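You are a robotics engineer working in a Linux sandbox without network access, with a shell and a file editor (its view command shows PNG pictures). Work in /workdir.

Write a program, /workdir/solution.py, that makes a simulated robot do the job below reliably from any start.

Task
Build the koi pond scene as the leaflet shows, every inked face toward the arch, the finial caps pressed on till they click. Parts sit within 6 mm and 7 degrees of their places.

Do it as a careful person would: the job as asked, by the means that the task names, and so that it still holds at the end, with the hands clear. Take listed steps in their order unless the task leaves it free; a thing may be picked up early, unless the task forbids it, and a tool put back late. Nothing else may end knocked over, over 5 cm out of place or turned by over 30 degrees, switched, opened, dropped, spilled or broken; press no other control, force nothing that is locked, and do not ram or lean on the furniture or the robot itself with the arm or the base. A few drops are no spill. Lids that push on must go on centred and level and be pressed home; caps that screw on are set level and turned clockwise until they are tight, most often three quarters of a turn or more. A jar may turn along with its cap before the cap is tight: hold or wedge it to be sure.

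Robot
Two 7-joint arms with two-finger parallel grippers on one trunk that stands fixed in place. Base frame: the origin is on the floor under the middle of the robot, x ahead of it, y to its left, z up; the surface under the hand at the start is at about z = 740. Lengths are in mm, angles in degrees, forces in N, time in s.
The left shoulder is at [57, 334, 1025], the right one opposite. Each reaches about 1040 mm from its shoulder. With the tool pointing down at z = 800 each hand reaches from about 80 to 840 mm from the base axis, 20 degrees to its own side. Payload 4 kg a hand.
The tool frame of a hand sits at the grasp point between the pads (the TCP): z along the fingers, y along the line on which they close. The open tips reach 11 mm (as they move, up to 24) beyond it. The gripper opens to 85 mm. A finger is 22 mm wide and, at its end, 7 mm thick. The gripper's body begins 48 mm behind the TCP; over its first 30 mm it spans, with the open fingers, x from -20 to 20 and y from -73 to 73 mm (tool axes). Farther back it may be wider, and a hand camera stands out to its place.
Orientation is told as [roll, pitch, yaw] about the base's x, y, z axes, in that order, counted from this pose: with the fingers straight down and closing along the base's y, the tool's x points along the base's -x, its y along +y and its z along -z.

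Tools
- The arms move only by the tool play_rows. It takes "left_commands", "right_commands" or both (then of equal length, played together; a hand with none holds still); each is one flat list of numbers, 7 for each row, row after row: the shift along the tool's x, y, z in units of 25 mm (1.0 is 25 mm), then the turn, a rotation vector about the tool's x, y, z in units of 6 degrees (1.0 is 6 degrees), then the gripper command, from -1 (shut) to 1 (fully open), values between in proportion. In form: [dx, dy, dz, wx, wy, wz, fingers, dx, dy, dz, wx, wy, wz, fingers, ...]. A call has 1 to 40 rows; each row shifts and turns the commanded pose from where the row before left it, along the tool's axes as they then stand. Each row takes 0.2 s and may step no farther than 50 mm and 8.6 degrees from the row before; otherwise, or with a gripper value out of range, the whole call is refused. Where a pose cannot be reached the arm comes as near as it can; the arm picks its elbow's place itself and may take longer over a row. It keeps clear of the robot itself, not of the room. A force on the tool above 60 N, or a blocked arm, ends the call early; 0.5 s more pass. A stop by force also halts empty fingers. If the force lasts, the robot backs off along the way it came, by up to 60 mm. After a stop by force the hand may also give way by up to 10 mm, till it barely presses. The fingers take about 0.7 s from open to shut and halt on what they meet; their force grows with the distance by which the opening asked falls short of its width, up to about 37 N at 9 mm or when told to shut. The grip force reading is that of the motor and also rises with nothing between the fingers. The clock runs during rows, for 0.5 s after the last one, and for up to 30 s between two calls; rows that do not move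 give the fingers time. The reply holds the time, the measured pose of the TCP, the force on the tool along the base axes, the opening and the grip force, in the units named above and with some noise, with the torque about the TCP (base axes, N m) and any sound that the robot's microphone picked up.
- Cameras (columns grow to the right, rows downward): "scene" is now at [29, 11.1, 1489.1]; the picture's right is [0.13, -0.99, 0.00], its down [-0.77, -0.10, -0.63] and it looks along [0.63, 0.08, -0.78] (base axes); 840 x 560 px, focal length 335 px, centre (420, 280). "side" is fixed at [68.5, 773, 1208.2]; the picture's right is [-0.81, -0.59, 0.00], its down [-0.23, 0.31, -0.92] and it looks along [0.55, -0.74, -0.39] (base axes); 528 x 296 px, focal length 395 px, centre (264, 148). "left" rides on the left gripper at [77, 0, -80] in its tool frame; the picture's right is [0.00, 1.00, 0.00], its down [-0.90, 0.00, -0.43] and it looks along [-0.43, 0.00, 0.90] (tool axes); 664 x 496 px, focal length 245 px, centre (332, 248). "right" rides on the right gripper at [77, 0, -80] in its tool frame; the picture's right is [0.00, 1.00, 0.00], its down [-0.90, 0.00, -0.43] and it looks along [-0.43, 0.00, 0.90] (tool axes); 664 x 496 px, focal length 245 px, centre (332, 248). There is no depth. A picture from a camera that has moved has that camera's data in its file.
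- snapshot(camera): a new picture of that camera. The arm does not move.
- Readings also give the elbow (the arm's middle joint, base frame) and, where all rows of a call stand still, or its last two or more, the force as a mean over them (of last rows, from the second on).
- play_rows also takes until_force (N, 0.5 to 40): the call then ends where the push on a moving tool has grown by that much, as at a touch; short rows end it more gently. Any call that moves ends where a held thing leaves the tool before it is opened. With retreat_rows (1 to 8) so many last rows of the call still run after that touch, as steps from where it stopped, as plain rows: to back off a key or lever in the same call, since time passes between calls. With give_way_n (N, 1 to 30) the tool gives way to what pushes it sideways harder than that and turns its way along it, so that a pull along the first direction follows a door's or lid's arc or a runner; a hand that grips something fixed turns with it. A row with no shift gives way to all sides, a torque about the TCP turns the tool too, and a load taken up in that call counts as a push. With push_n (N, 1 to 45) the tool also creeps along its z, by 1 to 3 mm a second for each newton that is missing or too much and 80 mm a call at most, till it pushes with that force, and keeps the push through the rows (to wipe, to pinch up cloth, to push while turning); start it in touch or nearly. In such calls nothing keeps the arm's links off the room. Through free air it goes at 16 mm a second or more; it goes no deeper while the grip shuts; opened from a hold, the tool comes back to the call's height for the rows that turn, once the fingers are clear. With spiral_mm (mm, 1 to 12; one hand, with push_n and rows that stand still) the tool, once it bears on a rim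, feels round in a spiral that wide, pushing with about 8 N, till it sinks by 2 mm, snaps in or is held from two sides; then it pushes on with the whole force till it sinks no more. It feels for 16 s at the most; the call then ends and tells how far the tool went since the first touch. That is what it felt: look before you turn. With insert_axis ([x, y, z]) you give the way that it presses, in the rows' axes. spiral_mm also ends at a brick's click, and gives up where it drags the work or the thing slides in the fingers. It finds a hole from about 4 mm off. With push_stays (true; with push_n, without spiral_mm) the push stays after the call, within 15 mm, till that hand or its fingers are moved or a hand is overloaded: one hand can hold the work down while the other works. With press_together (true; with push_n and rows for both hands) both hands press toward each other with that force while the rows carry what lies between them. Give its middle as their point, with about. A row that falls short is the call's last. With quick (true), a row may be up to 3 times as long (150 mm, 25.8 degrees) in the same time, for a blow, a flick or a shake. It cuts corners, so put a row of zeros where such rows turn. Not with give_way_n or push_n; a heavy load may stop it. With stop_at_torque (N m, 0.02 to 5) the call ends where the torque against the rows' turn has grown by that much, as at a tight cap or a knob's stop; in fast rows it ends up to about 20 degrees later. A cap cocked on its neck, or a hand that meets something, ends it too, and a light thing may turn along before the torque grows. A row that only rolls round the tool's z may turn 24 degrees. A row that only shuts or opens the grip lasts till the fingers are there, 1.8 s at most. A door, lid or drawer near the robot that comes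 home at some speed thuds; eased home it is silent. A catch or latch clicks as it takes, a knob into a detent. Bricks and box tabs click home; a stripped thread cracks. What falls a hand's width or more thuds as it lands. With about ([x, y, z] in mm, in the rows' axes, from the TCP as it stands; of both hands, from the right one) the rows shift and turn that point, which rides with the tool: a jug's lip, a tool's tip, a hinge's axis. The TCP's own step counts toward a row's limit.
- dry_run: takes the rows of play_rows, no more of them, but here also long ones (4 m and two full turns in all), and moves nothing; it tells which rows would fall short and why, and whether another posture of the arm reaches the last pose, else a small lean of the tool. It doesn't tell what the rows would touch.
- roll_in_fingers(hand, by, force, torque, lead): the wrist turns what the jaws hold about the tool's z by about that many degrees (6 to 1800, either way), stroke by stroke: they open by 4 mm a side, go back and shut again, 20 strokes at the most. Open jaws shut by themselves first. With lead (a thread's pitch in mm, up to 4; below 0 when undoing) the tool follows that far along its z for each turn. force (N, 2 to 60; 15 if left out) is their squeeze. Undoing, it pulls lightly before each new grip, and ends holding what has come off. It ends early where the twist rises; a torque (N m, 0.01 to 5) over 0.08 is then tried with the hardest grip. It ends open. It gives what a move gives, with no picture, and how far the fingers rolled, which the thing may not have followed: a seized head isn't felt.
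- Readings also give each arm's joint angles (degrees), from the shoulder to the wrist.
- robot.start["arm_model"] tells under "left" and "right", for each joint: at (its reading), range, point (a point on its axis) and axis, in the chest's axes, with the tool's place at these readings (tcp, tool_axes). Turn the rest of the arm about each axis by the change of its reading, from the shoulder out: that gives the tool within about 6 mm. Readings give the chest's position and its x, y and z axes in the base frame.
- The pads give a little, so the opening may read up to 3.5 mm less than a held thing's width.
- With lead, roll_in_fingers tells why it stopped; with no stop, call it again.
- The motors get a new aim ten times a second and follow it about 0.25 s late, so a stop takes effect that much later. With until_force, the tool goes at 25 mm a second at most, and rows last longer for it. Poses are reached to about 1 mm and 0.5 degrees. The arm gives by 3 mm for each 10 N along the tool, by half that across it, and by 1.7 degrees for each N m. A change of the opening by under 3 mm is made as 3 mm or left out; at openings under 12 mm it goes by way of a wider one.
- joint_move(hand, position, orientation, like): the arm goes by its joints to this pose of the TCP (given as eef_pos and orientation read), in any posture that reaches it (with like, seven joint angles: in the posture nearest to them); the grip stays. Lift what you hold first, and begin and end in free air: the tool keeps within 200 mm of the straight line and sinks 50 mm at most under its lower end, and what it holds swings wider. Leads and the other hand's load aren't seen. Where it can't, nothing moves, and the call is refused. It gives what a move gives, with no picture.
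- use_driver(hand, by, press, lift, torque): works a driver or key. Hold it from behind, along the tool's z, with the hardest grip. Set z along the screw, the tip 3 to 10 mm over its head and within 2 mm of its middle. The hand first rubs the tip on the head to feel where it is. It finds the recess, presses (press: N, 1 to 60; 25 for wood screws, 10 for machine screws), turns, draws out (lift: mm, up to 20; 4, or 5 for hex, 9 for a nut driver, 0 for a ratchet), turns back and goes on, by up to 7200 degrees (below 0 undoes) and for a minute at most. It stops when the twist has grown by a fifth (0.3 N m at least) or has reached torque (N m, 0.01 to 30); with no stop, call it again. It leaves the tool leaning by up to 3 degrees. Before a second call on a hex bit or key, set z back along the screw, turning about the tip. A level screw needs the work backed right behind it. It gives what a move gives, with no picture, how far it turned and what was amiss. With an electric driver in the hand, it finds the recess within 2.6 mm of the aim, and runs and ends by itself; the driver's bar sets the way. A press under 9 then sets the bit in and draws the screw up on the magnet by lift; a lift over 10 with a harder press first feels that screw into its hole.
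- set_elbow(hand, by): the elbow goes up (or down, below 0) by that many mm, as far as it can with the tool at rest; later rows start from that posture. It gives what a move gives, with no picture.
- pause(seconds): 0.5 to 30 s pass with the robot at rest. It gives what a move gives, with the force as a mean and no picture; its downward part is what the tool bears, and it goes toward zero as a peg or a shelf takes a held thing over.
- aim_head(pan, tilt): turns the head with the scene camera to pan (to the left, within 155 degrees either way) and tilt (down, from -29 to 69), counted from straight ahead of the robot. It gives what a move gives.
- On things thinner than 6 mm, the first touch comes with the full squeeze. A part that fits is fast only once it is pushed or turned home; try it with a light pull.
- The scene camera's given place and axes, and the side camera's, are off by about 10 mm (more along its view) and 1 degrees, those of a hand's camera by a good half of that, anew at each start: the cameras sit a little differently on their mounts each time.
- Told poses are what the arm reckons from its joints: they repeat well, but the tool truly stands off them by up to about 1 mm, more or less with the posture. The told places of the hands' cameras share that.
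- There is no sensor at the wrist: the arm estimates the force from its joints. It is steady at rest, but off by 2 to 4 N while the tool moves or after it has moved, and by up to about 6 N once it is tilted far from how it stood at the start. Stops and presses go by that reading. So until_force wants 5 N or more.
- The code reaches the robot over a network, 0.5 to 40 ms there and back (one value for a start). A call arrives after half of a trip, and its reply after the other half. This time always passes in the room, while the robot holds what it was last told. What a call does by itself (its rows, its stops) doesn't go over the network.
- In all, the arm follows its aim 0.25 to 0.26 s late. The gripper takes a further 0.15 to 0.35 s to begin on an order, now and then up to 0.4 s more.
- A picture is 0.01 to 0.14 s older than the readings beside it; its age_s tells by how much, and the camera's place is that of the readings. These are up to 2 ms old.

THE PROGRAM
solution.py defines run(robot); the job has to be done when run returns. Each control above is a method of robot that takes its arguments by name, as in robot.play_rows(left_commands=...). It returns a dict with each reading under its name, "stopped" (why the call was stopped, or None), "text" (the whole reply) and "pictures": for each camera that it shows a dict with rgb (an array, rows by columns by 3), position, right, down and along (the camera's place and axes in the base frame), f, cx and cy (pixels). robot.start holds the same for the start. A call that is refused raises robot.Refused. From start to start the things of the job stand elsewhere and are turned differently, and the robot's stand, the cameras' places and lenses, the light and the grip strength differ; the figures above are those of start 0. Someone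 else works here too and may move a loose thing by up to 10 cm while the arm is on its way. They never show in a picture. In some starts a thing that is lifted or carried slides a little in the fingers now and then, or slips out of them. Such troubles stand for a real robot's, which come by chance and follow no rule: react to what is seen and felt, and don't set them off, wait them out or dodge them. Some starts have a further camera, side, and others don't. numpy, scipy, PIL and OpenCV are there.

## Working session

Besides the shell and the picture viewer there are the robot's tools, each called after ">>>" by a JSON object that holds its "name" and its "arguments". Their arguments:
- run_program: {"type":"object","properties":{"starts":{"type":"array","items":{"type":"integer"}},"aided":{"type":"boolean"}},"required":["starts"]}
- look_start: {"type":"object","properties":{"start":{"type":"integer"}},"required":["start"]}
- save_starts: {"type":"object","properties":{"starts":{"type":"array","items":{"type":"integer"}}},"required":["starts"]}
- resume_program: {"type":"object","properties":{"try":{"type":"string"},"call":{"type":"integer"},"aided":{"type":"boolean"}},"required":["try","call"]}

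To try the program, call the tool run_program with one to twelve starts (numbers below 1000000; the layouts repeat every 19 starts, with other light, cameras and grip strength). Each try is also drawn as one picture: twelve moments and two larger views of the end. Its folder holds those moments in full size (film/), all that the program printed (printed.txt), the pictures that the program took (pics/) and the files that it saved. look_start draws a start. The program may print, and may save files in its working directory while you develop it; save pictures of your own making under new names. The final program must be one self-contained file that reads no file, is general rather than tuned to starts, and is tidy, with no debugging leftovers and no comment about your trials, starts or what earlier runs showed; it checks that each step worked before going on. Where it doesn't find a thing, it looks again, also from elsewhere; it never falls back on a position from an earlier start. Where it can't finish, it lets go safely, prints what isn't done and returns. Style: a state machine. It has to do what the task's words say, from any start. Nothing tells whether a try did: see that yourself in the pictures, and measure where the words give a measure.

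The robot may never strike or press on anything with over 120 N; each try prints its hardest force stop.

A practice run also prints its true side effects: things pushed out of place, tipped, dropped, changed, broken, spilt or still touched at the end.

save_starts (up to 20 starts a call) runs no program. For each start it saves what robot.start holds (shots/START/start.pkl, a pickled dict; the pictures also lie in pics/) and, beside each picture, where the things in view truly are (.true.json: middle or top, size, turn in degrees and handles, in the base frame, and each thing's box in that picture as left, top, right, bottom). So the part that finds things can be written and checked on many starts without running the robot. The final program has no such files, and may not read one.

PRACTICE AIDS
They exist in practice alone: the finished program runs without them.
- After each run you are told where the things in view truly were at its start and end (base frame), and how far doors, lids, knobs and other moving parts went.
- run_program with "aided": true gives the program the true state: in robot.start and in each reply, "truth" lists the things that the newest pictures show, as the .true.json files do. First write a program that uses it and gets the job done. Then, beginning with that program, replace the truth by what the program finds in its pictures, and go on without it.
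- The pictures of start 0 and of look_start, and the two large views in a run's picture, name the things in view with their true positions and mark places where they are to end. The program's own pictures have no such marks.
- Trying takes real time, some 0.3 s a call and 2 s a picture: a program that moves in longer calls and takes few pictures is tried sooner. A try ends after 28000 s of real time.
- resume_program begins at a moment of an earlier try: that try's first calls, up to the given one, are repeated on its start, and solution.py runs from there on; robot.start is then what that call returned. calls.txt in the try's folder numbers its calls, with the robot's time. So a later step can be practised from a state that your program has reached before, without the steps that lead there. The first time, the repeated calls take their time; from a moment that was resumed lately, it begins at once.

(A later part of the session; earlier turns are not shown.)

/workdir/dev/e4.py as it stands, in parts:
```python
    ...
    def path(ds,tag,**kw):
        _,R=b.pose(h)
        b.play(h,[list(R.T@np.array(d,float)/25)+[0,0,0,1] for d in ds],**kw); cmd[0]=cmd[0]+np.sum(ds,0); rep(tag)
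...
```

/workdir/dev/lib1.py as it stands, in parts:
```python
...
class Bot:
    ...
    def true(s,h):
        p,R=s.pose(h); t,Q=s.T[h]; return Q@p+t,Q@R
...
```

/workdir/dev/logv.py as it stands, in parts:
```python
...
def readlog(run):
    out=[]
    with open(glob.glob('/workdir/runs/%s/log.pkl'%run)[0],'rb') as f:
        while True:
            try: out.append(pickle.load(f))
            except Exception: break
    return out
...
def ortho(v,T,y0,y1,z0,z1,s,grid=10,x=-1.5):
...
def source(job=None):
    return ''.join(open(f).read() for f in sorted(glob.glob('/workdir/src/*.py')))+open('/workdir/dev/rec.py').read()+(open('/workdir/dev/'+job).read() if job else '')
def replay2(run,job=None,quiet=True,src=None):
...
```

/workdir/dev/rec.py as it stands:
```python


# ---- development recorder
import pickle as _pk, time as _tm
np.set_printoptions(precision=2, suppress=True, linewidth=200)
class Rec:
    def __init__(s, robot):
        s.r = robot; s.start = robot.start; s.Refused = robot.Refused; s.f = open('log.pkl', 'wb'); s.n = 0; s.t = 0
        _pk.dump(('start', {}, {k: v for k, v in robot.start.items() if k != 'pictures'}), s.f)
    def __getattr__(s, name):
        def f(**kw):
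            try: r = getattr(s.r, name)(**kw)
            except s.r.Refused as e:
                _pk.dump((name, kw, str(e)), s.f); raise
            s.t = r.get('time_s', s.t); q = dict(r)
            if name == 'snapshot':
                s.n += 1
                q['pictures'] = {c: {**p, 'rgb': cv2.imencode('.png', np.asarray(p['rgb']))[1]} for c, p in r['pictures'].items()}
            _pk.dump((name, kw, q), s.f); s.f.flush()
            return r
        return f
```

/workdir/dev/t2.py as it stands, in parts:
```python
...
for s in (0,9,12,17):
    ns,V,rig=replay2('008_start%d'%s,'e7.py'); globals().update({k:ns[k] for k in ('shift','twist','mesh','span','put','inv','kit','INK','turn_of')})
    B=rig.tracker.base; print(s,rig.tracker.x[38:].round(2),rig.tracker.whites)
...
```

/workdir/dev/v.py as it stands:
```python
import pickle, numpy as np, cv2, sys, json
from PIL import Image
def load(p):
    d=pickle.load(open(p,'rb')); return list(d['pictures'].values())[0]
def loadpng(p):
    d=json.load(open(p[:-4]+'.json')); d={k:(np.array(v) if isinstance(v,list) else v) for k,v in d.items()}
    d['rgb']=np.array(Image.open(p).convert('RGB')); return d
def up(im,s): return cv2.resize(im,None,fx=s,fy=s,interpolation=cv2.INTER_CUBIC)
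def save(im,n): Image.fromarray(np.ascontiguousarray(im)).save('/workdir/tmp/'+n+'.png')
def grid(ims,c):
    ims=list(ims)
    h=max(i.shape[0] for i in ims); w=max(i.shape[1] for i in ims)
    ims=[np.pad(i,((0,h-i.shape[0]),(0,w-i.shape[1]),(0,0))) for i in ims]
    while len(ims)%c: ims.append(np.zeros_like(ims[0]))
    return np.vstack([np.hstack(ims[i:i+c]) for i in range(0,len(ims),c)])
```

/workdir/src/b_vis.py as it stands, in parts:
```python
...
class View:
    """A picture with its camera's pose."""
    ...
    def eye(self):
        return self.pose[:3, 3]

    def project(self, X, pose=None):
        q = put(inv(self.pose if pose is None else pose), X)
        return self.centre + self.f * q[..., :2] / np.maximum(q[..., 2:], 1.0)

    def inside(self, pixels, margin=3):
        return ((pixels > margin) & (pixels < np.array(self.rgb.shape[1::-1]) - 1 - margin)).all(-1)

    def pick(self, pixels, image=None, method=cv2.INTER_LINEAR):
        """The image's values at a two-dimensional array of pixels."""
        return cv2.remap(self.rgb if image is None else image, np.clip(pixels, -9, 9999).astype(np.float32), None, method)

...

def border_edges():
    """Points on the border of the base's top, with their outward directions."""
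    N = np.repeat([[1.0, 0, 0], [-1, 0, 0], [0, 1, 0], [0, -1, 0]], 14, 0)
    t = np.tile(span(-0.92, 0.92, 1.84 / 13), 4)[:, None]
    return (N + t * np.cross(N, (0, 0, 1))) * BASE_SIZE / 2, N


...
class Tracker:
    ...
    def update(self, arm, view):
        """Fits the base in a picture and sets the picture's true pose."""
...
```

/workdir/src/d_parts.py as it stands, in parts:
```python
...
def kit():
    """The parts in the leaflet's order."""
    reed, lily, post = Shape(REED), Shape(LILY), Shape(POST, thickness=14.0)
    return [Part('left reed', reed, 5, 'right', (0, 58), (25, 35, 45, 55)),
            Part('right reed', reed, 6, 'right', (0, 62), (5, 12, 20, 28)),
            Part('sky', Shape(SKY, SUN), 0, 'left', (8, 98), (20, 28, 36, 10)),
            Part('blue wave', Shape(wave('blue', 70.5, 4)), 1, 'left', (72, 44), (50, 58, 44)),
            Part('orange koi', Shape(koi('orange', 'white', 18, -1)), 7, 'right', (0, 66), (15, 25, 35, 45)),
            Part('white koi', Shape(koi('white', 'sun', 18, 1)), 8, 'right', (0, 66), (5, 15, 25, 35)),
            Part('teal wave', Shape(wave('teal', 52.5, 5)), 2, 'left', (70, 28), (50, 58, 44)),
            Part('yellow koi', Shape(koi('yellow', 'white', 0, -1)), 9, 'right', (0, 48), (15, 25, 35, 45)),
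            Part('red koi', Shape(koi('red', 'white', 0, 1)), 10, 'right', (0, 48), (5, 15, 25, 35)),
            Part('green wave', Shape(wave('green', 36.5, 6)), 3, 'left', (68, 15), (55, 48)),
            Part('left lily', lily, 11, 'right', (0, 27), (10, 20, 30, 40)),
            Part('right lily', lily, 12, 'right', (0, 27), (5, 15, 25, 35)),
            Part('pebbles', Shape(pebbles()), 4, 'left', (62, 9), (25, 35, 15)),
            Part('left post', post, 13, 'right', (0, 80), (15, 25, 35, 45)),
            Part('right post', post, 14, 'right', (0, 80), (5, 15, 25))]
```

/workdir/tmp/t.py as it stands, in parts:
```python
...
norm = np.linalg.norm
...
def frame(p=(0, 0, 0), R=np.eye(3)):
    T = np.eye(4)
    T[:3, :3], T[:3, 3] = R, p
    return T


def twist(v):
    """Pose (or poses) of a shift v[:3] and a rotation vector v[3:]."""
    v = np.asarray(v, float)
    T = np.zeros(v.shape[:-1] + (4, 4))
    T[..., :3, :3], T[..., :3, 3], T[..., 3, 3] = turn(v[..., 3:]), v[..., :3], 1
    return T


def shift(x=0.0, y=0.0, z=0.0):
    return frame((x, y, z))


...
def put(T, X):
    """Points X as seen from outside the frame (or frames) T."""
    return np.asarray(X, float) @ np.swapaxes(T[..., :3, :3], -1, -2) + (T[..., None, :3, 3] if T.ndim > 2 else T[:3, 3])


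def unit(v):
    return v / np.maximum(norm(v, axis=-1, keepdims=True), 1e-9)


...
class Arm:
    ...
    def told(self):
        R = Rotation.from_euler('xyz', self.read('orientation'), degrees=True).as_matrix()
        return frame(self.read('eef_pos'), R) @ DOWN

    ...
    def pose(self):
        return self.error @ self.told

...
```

View /workdir/tmp/a.png

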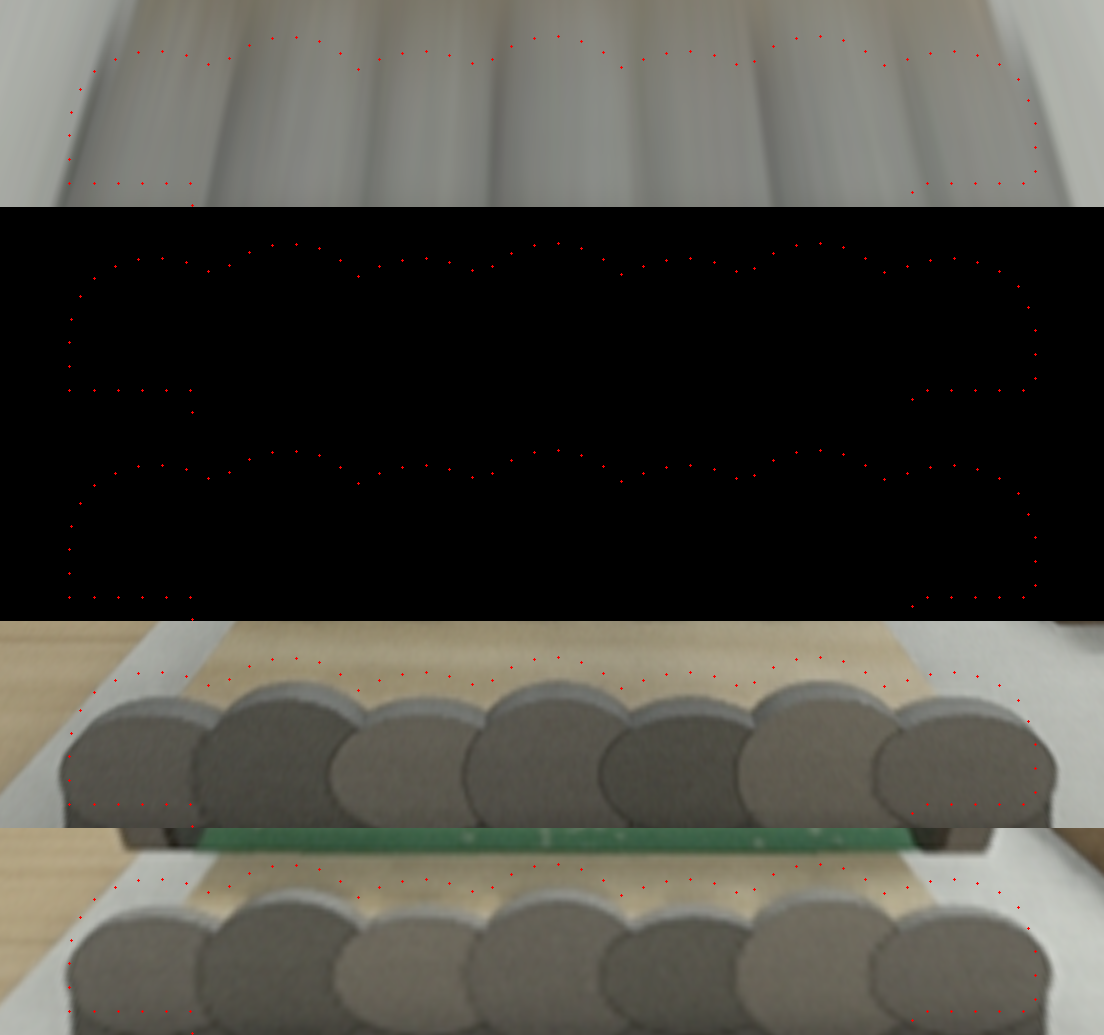

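```bash
cd /workdir/dev; cat > t3.py <<'E'
from logv import *
from v import save,grid,load
import pickle
ns={}; exec(source(),ns); globals().update(ns)
P={p.name:p for p in kit()}
out=[]
for f in sorted(glob.glob('/workdir/runs/003_start0/prack*.pkl'))[3:]:
    v=View(load(f)); v.pose=v.told@twist([-1.094,-0.193,0.087,0.157,0.241,0.119]); print(v.eye)
    for x in (460,456):
        p=P['pebbles']; T=shift(x,355,765.5); s=6; z1=p.shape.high[2]+6
        im=ortho(v,T,-92,92,-12,z1,s,grid=0)
        for _,y,z in p.shape.points: cv2.circle(im,(int(round((92-y)*s)),int(round((z1-z)*s))),1,(255,0,0),-1)
        out.append(im)
save(np.vstack(out),'a')
E
python t3.py; grep -h -i pebble ../runs/003_start0/printed.txt | head; python - <<'E'
import json,glob
for s in (0,1,9,12):
    d=json.load(open(f'/workdir/shots/{s}/pics/000_scene.true.json'))
    for t in d['things']:
        if 'pebble' in t['name'] or 'sky' in t['name']: print(s,t)
E
```

```text
[371.78 353.61 869.69]
[316.54 353.11 868.29]
0 {'name': 'sky panel', 'centre': [700.0, 355.0, 822.0], 'size': [172.0, 3.0, 139.0], 'yaw': -90.0, 'tilt': 0, 'foot_top_z': [752.0, 892.0], 'box': [305, 215, 369, 251]}
0 {'name': 'pebble panel', 'centre': [460.0, 355.0, 771.0], 'size': [161.0, 3.0, 38.0], 'yaw': -90.0, 'tilt': 0, 'foot_top_z': [752.0, 790.0], 'box': [283, 304, 344, 317]}
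1 {'name': 'sky panel', 'centre': [650.0, 305.0, 822.0], 'size': [172.0, 3.0, 139.0], 'yaw': -90.0, 'tilt': 0, 'foot_top_z': [752.0, 892.0], 'box': [251, 168, 342, 214]}
1 {'name': 'pebble panel', 'centre': [410.0, 305.0, 771.0], 'size': [161.0, 3.0, 38.0], 'yaw': -90.0, 'tilt': 0, 'foot_top_z': [752.0, 790.0], 'box': [234, 297, 319, 308]}
9 {'name': 'sky panel', 'centre': [750.0, 305.0, 822.0], 'size': [172.0, 3.0, 139.0], 'yaw': -90.0, 'tilt': 0, 'foot_top_z': [752.0, 892.0], 'box': [286, 231, 354, 264]}
9 {'name': 'pebble panel', 'centre': [510.0, 305.0, 771.0], 'size': [161.0, 3.0, 38.0], 'yaw': -90.0, 'tilt': 0, 'foot_top_z': [752.0, 790.0], 'box': [270, 326, 337, 334]}
12 {'name': 'sky panel', 'centre': [550.0, 305.0, 822.0], 'size': [172.0, 3.0, 139.0], 'yaw': -90.0, 'tilt': 0, 'foot_top_z': [752.0, 892.0], 'box': [305, 199, 378, 238]}
12 {'name': 'pebble panel', 'centre': [310.0, 305.0, 771.0], 'size': [161.0, 3.0, 38.0], 'yaw': -90.0, 'tilt': 0, 'foot_top_z': [752.0, 790.0], 'box': [284, 305, 352, 319]}
```

View /workdir/tmp/a.png

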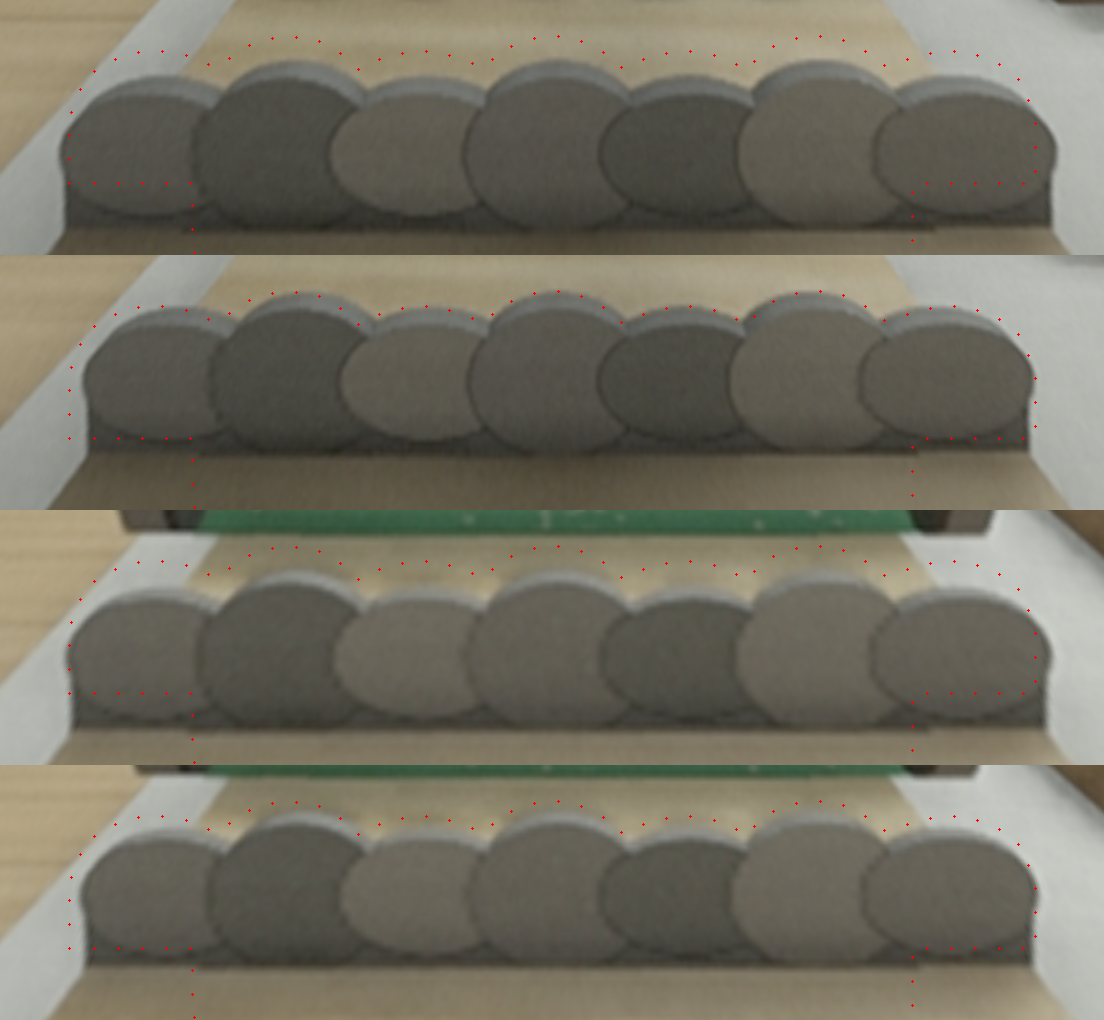

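```bash
cd /workdir/dev; cat > t4.py <<'E'
from logv import *
from v import save,grid
import pickle
RK={'left reed':(85,-335),'right reed':(85,-175),'sky':(85,255),'blue wave':(25,255),'orange koi':(10,-335),'white koi':(10,-165),'teal wave':(-35,255),'yellow koi':(10,-250),'red koi':(-65,-335),'green wave':(-95,255),'left lily':(-65,-250),'right lily':(-65,-170),'pebbles':(-155,255),'left post':(85,-282),'right post':(85,-228)}
SAM={'beige':('sky',[(y,z) for y in (-70,-50,30,60) for z in (70,75,80)]),'sun':('sky',[(-18+a,93+b) for a in (-5,0,5) for b in (-5,0,5)]),
'blue':('blue wave',[(y,z) for y in range(-70,71,20) for z in (30,40,50)]),'teal':('teal wave',[(y,z) for y in range(-70,71,20) for z in (15,25,35)]),
'green':('green wave',[(y,z) for y in range(-70,71,20) for z in (8,14,20)]),'grey':('pebbles',[(y,z) for y in range(-70,71,10) for z in (8,14)]),
'reed':('right reed',[(y,z) for y in (-6,0,6) for z in (30,40,50)]),'stalk':('white koi',[(y,z) for y in (-2,0,2) for z in (20,30,40)]),
'white':('white koi',[(14,66),(18,68),(10,65),(20,77),(5,64)]),'orange':('orange koi',[(-14,66),(-18,68),(-10,65),(-20,77),(-5,64)]),
'yellow':('yellow koi',[(-14,48),(-18,50),(-10,47),(-20,59),(-5,46)]),'red':('red koi',[(14,48),(18,50),(10,47),(20,59),(5,46)]),
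'pink':('right lily',[(y,z) for y in (-12,-8,0,8,12) for z in (26,29)]),'stem':('right lily',[(0,4),(0,10),(3,3),(-3,3)]),'post':('right post',[(y,z) for y in (-3,0,3) for z in (60,80,100)]),'peg':('right post',[(0,125),(0,130)])}
res={}
for s in (0,9,12,17):
    ns,V,rig=replay2('008_start%d'%s,'e7.py'); globals().update({k:ns[k] for k in ('shift','twist','mesh','span','put','inv','kit','INK','turn_of','border_edges','unit')})
    B=rig.tracker.base; P={p.name:p for p in kit()}
    border,o=border_edges(); mats=[]
    for v in V:
        px=v.project(put(B,border+12*o-(0,0,20))); m=v.pick(px[None])[0][v.inside(px)]
        if len(m)>20: m=m[m[:,2]>=np.median(m[:,2])]; mats.append(np.median(m,0).round().astype(int).tolist())
    print(s,mats)
    for k,(n,pts) in SAM.items():
        T=B@shift(*RK[n],-3); X=put(T,[(-P[n].shape.half if k!='peg' else -3,y,z) for y,z in pts])
        for v in V:
            d=X.mean(0)-v.eye; px=v.project(X)
            if d[0]>0.7*np.linalg.norm(d) and np.linalg.norm(d)<300 and v.inside(px,20).all() and (px[:,1]<330).all() and abs(px[:,0].mean()-332)<110:
                c=np.median(v.pick(px[None])[0]/v.white+3,0); res.setdefault(k,[]).append((s,*(3*c/c.sum()),c.mean()))
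for k,r in res.items():
    r=np.array(r); print('%-7s'%k,len(r),np.median(r[:,1:],0).round(2),'|',*[np.median(r[r[:,0]==s,1:],0).round(2) for s in (0,9,12,17) if (r[:,0]==s).any()])
E
python t4.py
```

```text
0 [[165, 175, 166], [162, 168, 159], [162, 177, 176], [132, 142, 138], [165, 164, 162], [153, 166, 165], [162, 175, 173], [152, 164, 164], [155, 155, 122], [151, 161, 160], [168, 163, 130], [151, 158, 156], [144, 154, 153], [147, 160, 158], [164, 165, 157], [134, 137, 131], [135, 134, 126], [148, 143, 136], [157, 161, 154], [137, 140, 134], [136, 139, 133], [151, 153, 146], [151, 154, 146], [148, 151, 144], [147, 150, 142], [141, 143, 137]]
9 [[139, 130, 122], [136, 125, 114], [135, 123, 108], [141, 134, 123], [160, 135, 99], [146, 127, 120], [164, 139, 108], [134, 122, 115], [160, 145, 124], [133, 127, 119], [169, 169, 159], [158, 158, 147], [149, 146, 136], [175, 157, 148], [165, 164, 156], [145, 144, 137], [149, 149, 141], [170, 169, 160], [166, 165, 155], [159, 159, 149], [154, 152, 143], [157, 156, 147]]
12 [[164, 160, 148], [151, 141, 112], [148, 146, 136], [140, 127, 118], [145, 140, 127], [155, 141, 131], [150, 146, 137], [140, 137, 128], [146, 143, 133], [142, 132, 123], [162, 159, 148], [158, 154, 144], [154, 155, 146], [171, 172, 161], [141, 142, 130], [152, 148, 138], [159, 164, 154], [150, 154, 145], [139, 143, 134], [157, 161, 151]]
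17 [[165, 159, 145], [146, 142, 129], [191, 159, 144], [180, 173, 159], [178, 171, 157], [177, 171, 157], [159, 147, 131], [177, 172, 157], [179, 173, 159], [186, 181, 166], [185, 183, 171], [181, 175, 163], [181, 177, 167], [175, 173, 163], [169, 167, 157], [162, 160, 150], [171, 168, 158], [190, 184, 172], [187, 185, 173]]
beige   6 [  1.15   1.03   0.82 122.52] | [ 1.16  1.03  0.81 95.48] [  1.15   1.02   0.83 122.52] [  1.14   1.04   0.82 134.59]
sun     3 [ 1.82  0.67  0.51 70.06] | [ 1.86  0.66  0.48 53.44] [ 1.82  0.67  0.51 70.06] [ 1.81  0.67  0.52 80.62]
blue    7 [ 0.53  0.97  1.5  58.93] | [ 0.53  0.97  1.5  50.06] [ 0.53  0.97  1.5  61.72] [ 0.54  0.98  1.48 65.99]
teal    4 [ 0.41  1.33  1.27 56.78] | [ 0.4   1.34  1.26 51.84] [ 0.41  1.31  1.27 63.98]
green   2 [ 0.81  1.28  0.91 70.09] | [ 0.81  1.28  0.91 63.92] [ 0.8   1.28  0.92 76.26]
reed    8 [ 0.87  1.43  0.7  53.69] | [ 0.9   1.4   0.7  54.07] [ 0.85  1.41  0.69 49.78] [ 0.87  1.46  0.67 46.55] [ 0.85  1.44  0.71 70.36]
stalk   4 [  0.97   1.04   0.99 114.09] | [  0.99   1.04   0.97 118.59] [  0.96   1.04   1.   108.78]
white   2 [  1.06   1.     0.94 130.42] | [  1.06   1.01   0.93 133.91] [  1.05   1.     0.95 126.92]
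orange  2 [ 1.78  0.88  0.34 78.34] | [ 1.8   0.87  0.33 80.29] [ 1.77  0.88  0.35 76.38]
yellow  8 [ 1.52  1.18  0.3  93.08] | [ 1.52  1.18  0.31 98.13] [ 1.51  1.19  0.3  90.2 ]
red     4 [ 1.96  0.56  0.49 50.29] | [ 1.94  0.56  0.5  52.54] [ 1.98  0.54  0.48 47.92]
pink    2 [ 1.3   0.76  0.94 91.65] | [ 1.33  0.74  0.93 93.72] [ 1.26  0.79  0.95 89.58]
stem    2 [ 0.85  1.51  0.64 33.89] | [ 0.85  1.48  0.67 36.26] [ 0.84  1.54  0.61 31.51]
post    12 [ 1.86  0.65  0.5  57.12] | [ 1.84  0.65  0.5  59.47] [ 1.87  0.63  0.5  54.01] [ 1.86  0.66  0.48 55.19] [ 1.87  0.64  0.49 67.07]
peg     6 [ 1.34  1.01  0.65 75.64] | [ 1.2   1.02  0.78 62.05] [ 1.35  1.    0.64 77.5 ] [ 1.36  1.01  0.63 73.77] [ 1.21  1.01  0.78 85.29]
```

```bash
cd /workdir/dev; cat > t3.py <<'E'
from logv import *
from v import save,grid,load
import pickle
ns={}; exec(source(),ns); globals().update(ns)
out=[]
for f in sorted(glob.glob('/workdir/runs/003_start0/cap*.pkl')):
    v=View(load(f)); v.pose=v.told@twist([-3.048,1.82,1.188,-0.082,0.579,0.304]); print(v.eye)
    r,g,b=v.rgb.transpose(2,0,1); m=((b<0.4*r)&(g>0.6*r)&(r>50)).astype(np.uint8)
    n,lab,st,ce=cv2.connectedComponentsWithStats(cv2.morphologyEx(m,cv2.MORPH_CLOSE,np.ones((3,3))))
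    for k in np.argsort(-st[1:,4])[:2]+1:
        d=v.pose[:3,:3]@np.r_[(ce[k]-v.centre)/v.f,1]; X=v.eye+d*(758-v.eye[2])/d[2]; print(X,st[k])
        z=unit(X-v.eye); y=unit(np.cross([0,0,1],z)); T=frame(X,np.c_[z,y,np.cross(z,y)])
        out.append(ortho(v,T,-22,22,-22,22,10,grid=5,x=0))
save(grid(out,4),'a')
E
python t3.py; grep -n "park\|find" ../runs/008_start0/printed.txt | head -3; head -12 ../runs/008_start0/printed.txt | cut -c1-250; head -5 ../runs/008_start12/printed.txt | cut -c1-250; python - <<'E'
import sys; sys.path.insert(0,'/workdir/dev')
from logv import *
L=readlog('008_start0'); print(L[0][2]['arm_model']['left']['range'],L[0][2]['arm_model']['right']['range'])
for e in L[1:4]: print(e[0],e[2]['left_joint angles'],e[2]['right_joint angles'],e[2]['left_elbow'],e[2]['right_elbow'])
print(L[1][2]['text'])
E
```

```text
[ 399.46 -202.36  921.05]
[ 440.09 -225.07  758.  ] [280 226  38  30 736]
[ 499.71 -208.2   758.  ] [311 302  27  29 434]
[ 379.86 -201.86  881.35]
[ 440.28 -225.28  758.  ] [ 267  275   48   38 1242]
[ 499.01 -206.89  758.  ] [306 359  36  42 841]
[ 438.02 -292.51  879.25]
[ 440.88 -225.05  758.  ] [312 246  39  38 983]
[ 497.09 -211.19  758.  ] [215 284  43  29 410]
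[ 389.37 -254.26  910.12]
[ 440.47 -224.25  758.  ] [290 209  36  33 736]
[ 500.06 -208.73  758.  ] [252 283  30  24 431]
4:find right t 6.5 272 0.07 [612.63 101.45 766.55  -0.07] err [0.06 0.16 0.16] rem [ 0. -0. -0.  0.  0. -0.] [ 26.  31. -26.  63.  13.  89. 131.]
True True
True
[613.  99. 765.   0.]
find right t 6.5 272 0.07 [612.63 101.45 766.55  -0.07] err [0.06 0.16 0.16] rem [ 0. -0. -0.  0.  0. -0.] [ 26.  31. -26.  63.  13.  89. 131.]
True (260, 65, 0) right t 8.8 274 0.05 [613.12 101.7  766.61  -0.13] err [ 0.13 -0.01 -0.49] rem [-0.04 -0.03 -0.02 -0.    0.    0.  ] [ 34.  61. -22.  32.  18.  90. 134.]
True (230, 30, 20) right t 10.9 292 0.07 [614.76 102.24 767.18  -0.09] err [0.19 0.67 0.11] rem [-0.02  0.06 -0.02  0.01 -0.01 -0.01] [ 53.  37.   7. 104.  56.  14. 100.]
True (200, 45, 60) right t 12.9 270 0.04 [614.83 100.36 768.24  -0.06] err [0.09 0.47 0.49] rem [ 0.06 -0.05 -0.06  0.01 -0.02  0.03] [  6.  60. -60.  75.  55.  54. 173.]
cannot 190 75 90 -48.44157857780078
True (170, 100, -90) right t 17.8 287 0.09 [615.29 100.15 769.3   -0.1 ] err [0.52 0.43 1.12] rem [-0.08  0.08 -0.11  0.03 -0.01  0.02] [ -9.  64. -54.  75.  -2.  38.  77.]
True (190, 65, -90) right t 19.5 294 0.08 [615.11 100.25 769.18  -0.09] err [0.26 0.7  1.02] rem [ 0.28 -0.02 -0.11  0.01 -0.    0.01] [ 23.  58. -28.  46.  12.  70.  50.]
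cannot 190 75 -45 -6.076906562154022
True (250, 35, -15) right t 22.3 287 0.05 [615.06 100.3  769.16  -0.09] err [-0.12  0.75  0.68] rem [ 0.19  0.12 -0.03  0.01  0.02 -0.  ] [ 47.  50. -21.  72.  51.  63.  80.]
True True
True
[459.  57. 765.   0.]
find right t 7.6 296 0.07 [461.16  55.95 768.76   0.13] err [ 0.12 -0.    0.14] rem [-0.  0. -0. -0. -0.  0.] [ 26.  31. -26.  63.  13.  89. 131.]
True (260, 65, 0) right t 9.5 268 0.07 [460.9   55.22 768.55   0.05] err [ 0.26  0.22 -0.1 ] rem [-0.01  0.02 -0.09 -0.01  0.   -0.  ] [ 32.  39. -25.  77.  17.  68. 121.]
[[-175.0, 175.0], [-126.0, 126.0], [-175.0, 175.0], [2.0, 145.0], [-175.0, 175.0], [-117.0, 117.0], [-175.0, 175.0]] [[-175.0, 175.0], [-126.0, 126.0], [-175.0, 175.0], [2.0, 145.0], [-175.0, 175.0], [-117.0, 117.0], [-175.0, 175.0]]
play_rows [-76.4, 30.6, -118.1, 112.5, 38.9, 74.1, 129.2] [-5.9, 31.6, -45.1, 74.3, 21.9, 82.9, 142.5] [94.9, 537.0, 1389.9] [274.1, -360.1, 1385.8]
play_rows [-75.9, 30.6, -117.5, 112.1, 38.7, 74.3, 129.4] [-4.3, -8.3, -9.0, 113.4, -0.3, 59.9, 175.3] [96.9, 536.0, 1390.0] [-2.0, -331.0, 1441.0]
play_rows [-75.9, 30.5, -117.5, 112.1, 38.7, 74.3, 129.4] [26.2, 30.9, -25.6, 63.4, 12.7, 88.6, 131.0] [96.9, 536.0, 1390.0] [255.0, -241.1, 1386.8]
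time_s: 2.1
left_eef_pos: [379.7, 300.2, 1060.3]
left_orientation: [0.3, -15.4, 0.0]
left_wrist_force: [-0.2, -0.2, -0.1]
left_ft_torque: [0.03, 0.16, 0.13]
left_opening: 85.1
left_grasp_force: 0.1
left_joint angles: [-76.4, 30.6, -118.1, 112.5, 38.9, 74.1, 129.2]
left_elbow: [94.9, 537.0, 1389.9]
right_eef_pos: [518.0, -164.8, 1039.1]
right_orientation: [0.0, 0.1, 0.0]
right_wrist_force: [-0.4, -0.6, -0.4]
right_ft_torque: [-0.19, -0.11, 0.19]
right_opening: 85.1
right_grasp_force: 0.0
right_joint angles: [-5.9, 31.6, -45.1, 74.3, 21.9, 82.9, 142.5]
right_elbow: [274.1, -360.1, 1385.8]
left joints allow a turn about the tool's z of: [80.0, -350.0]
chest position: [-0.1, 0.1, 1024.8]
chest axes: [[1.0, 0.0, 0.0], [0.0, 1.0, 0.0], [0.0, 0.0, 1.0]]
head pan, tilt: [7.5, 50.9]
```

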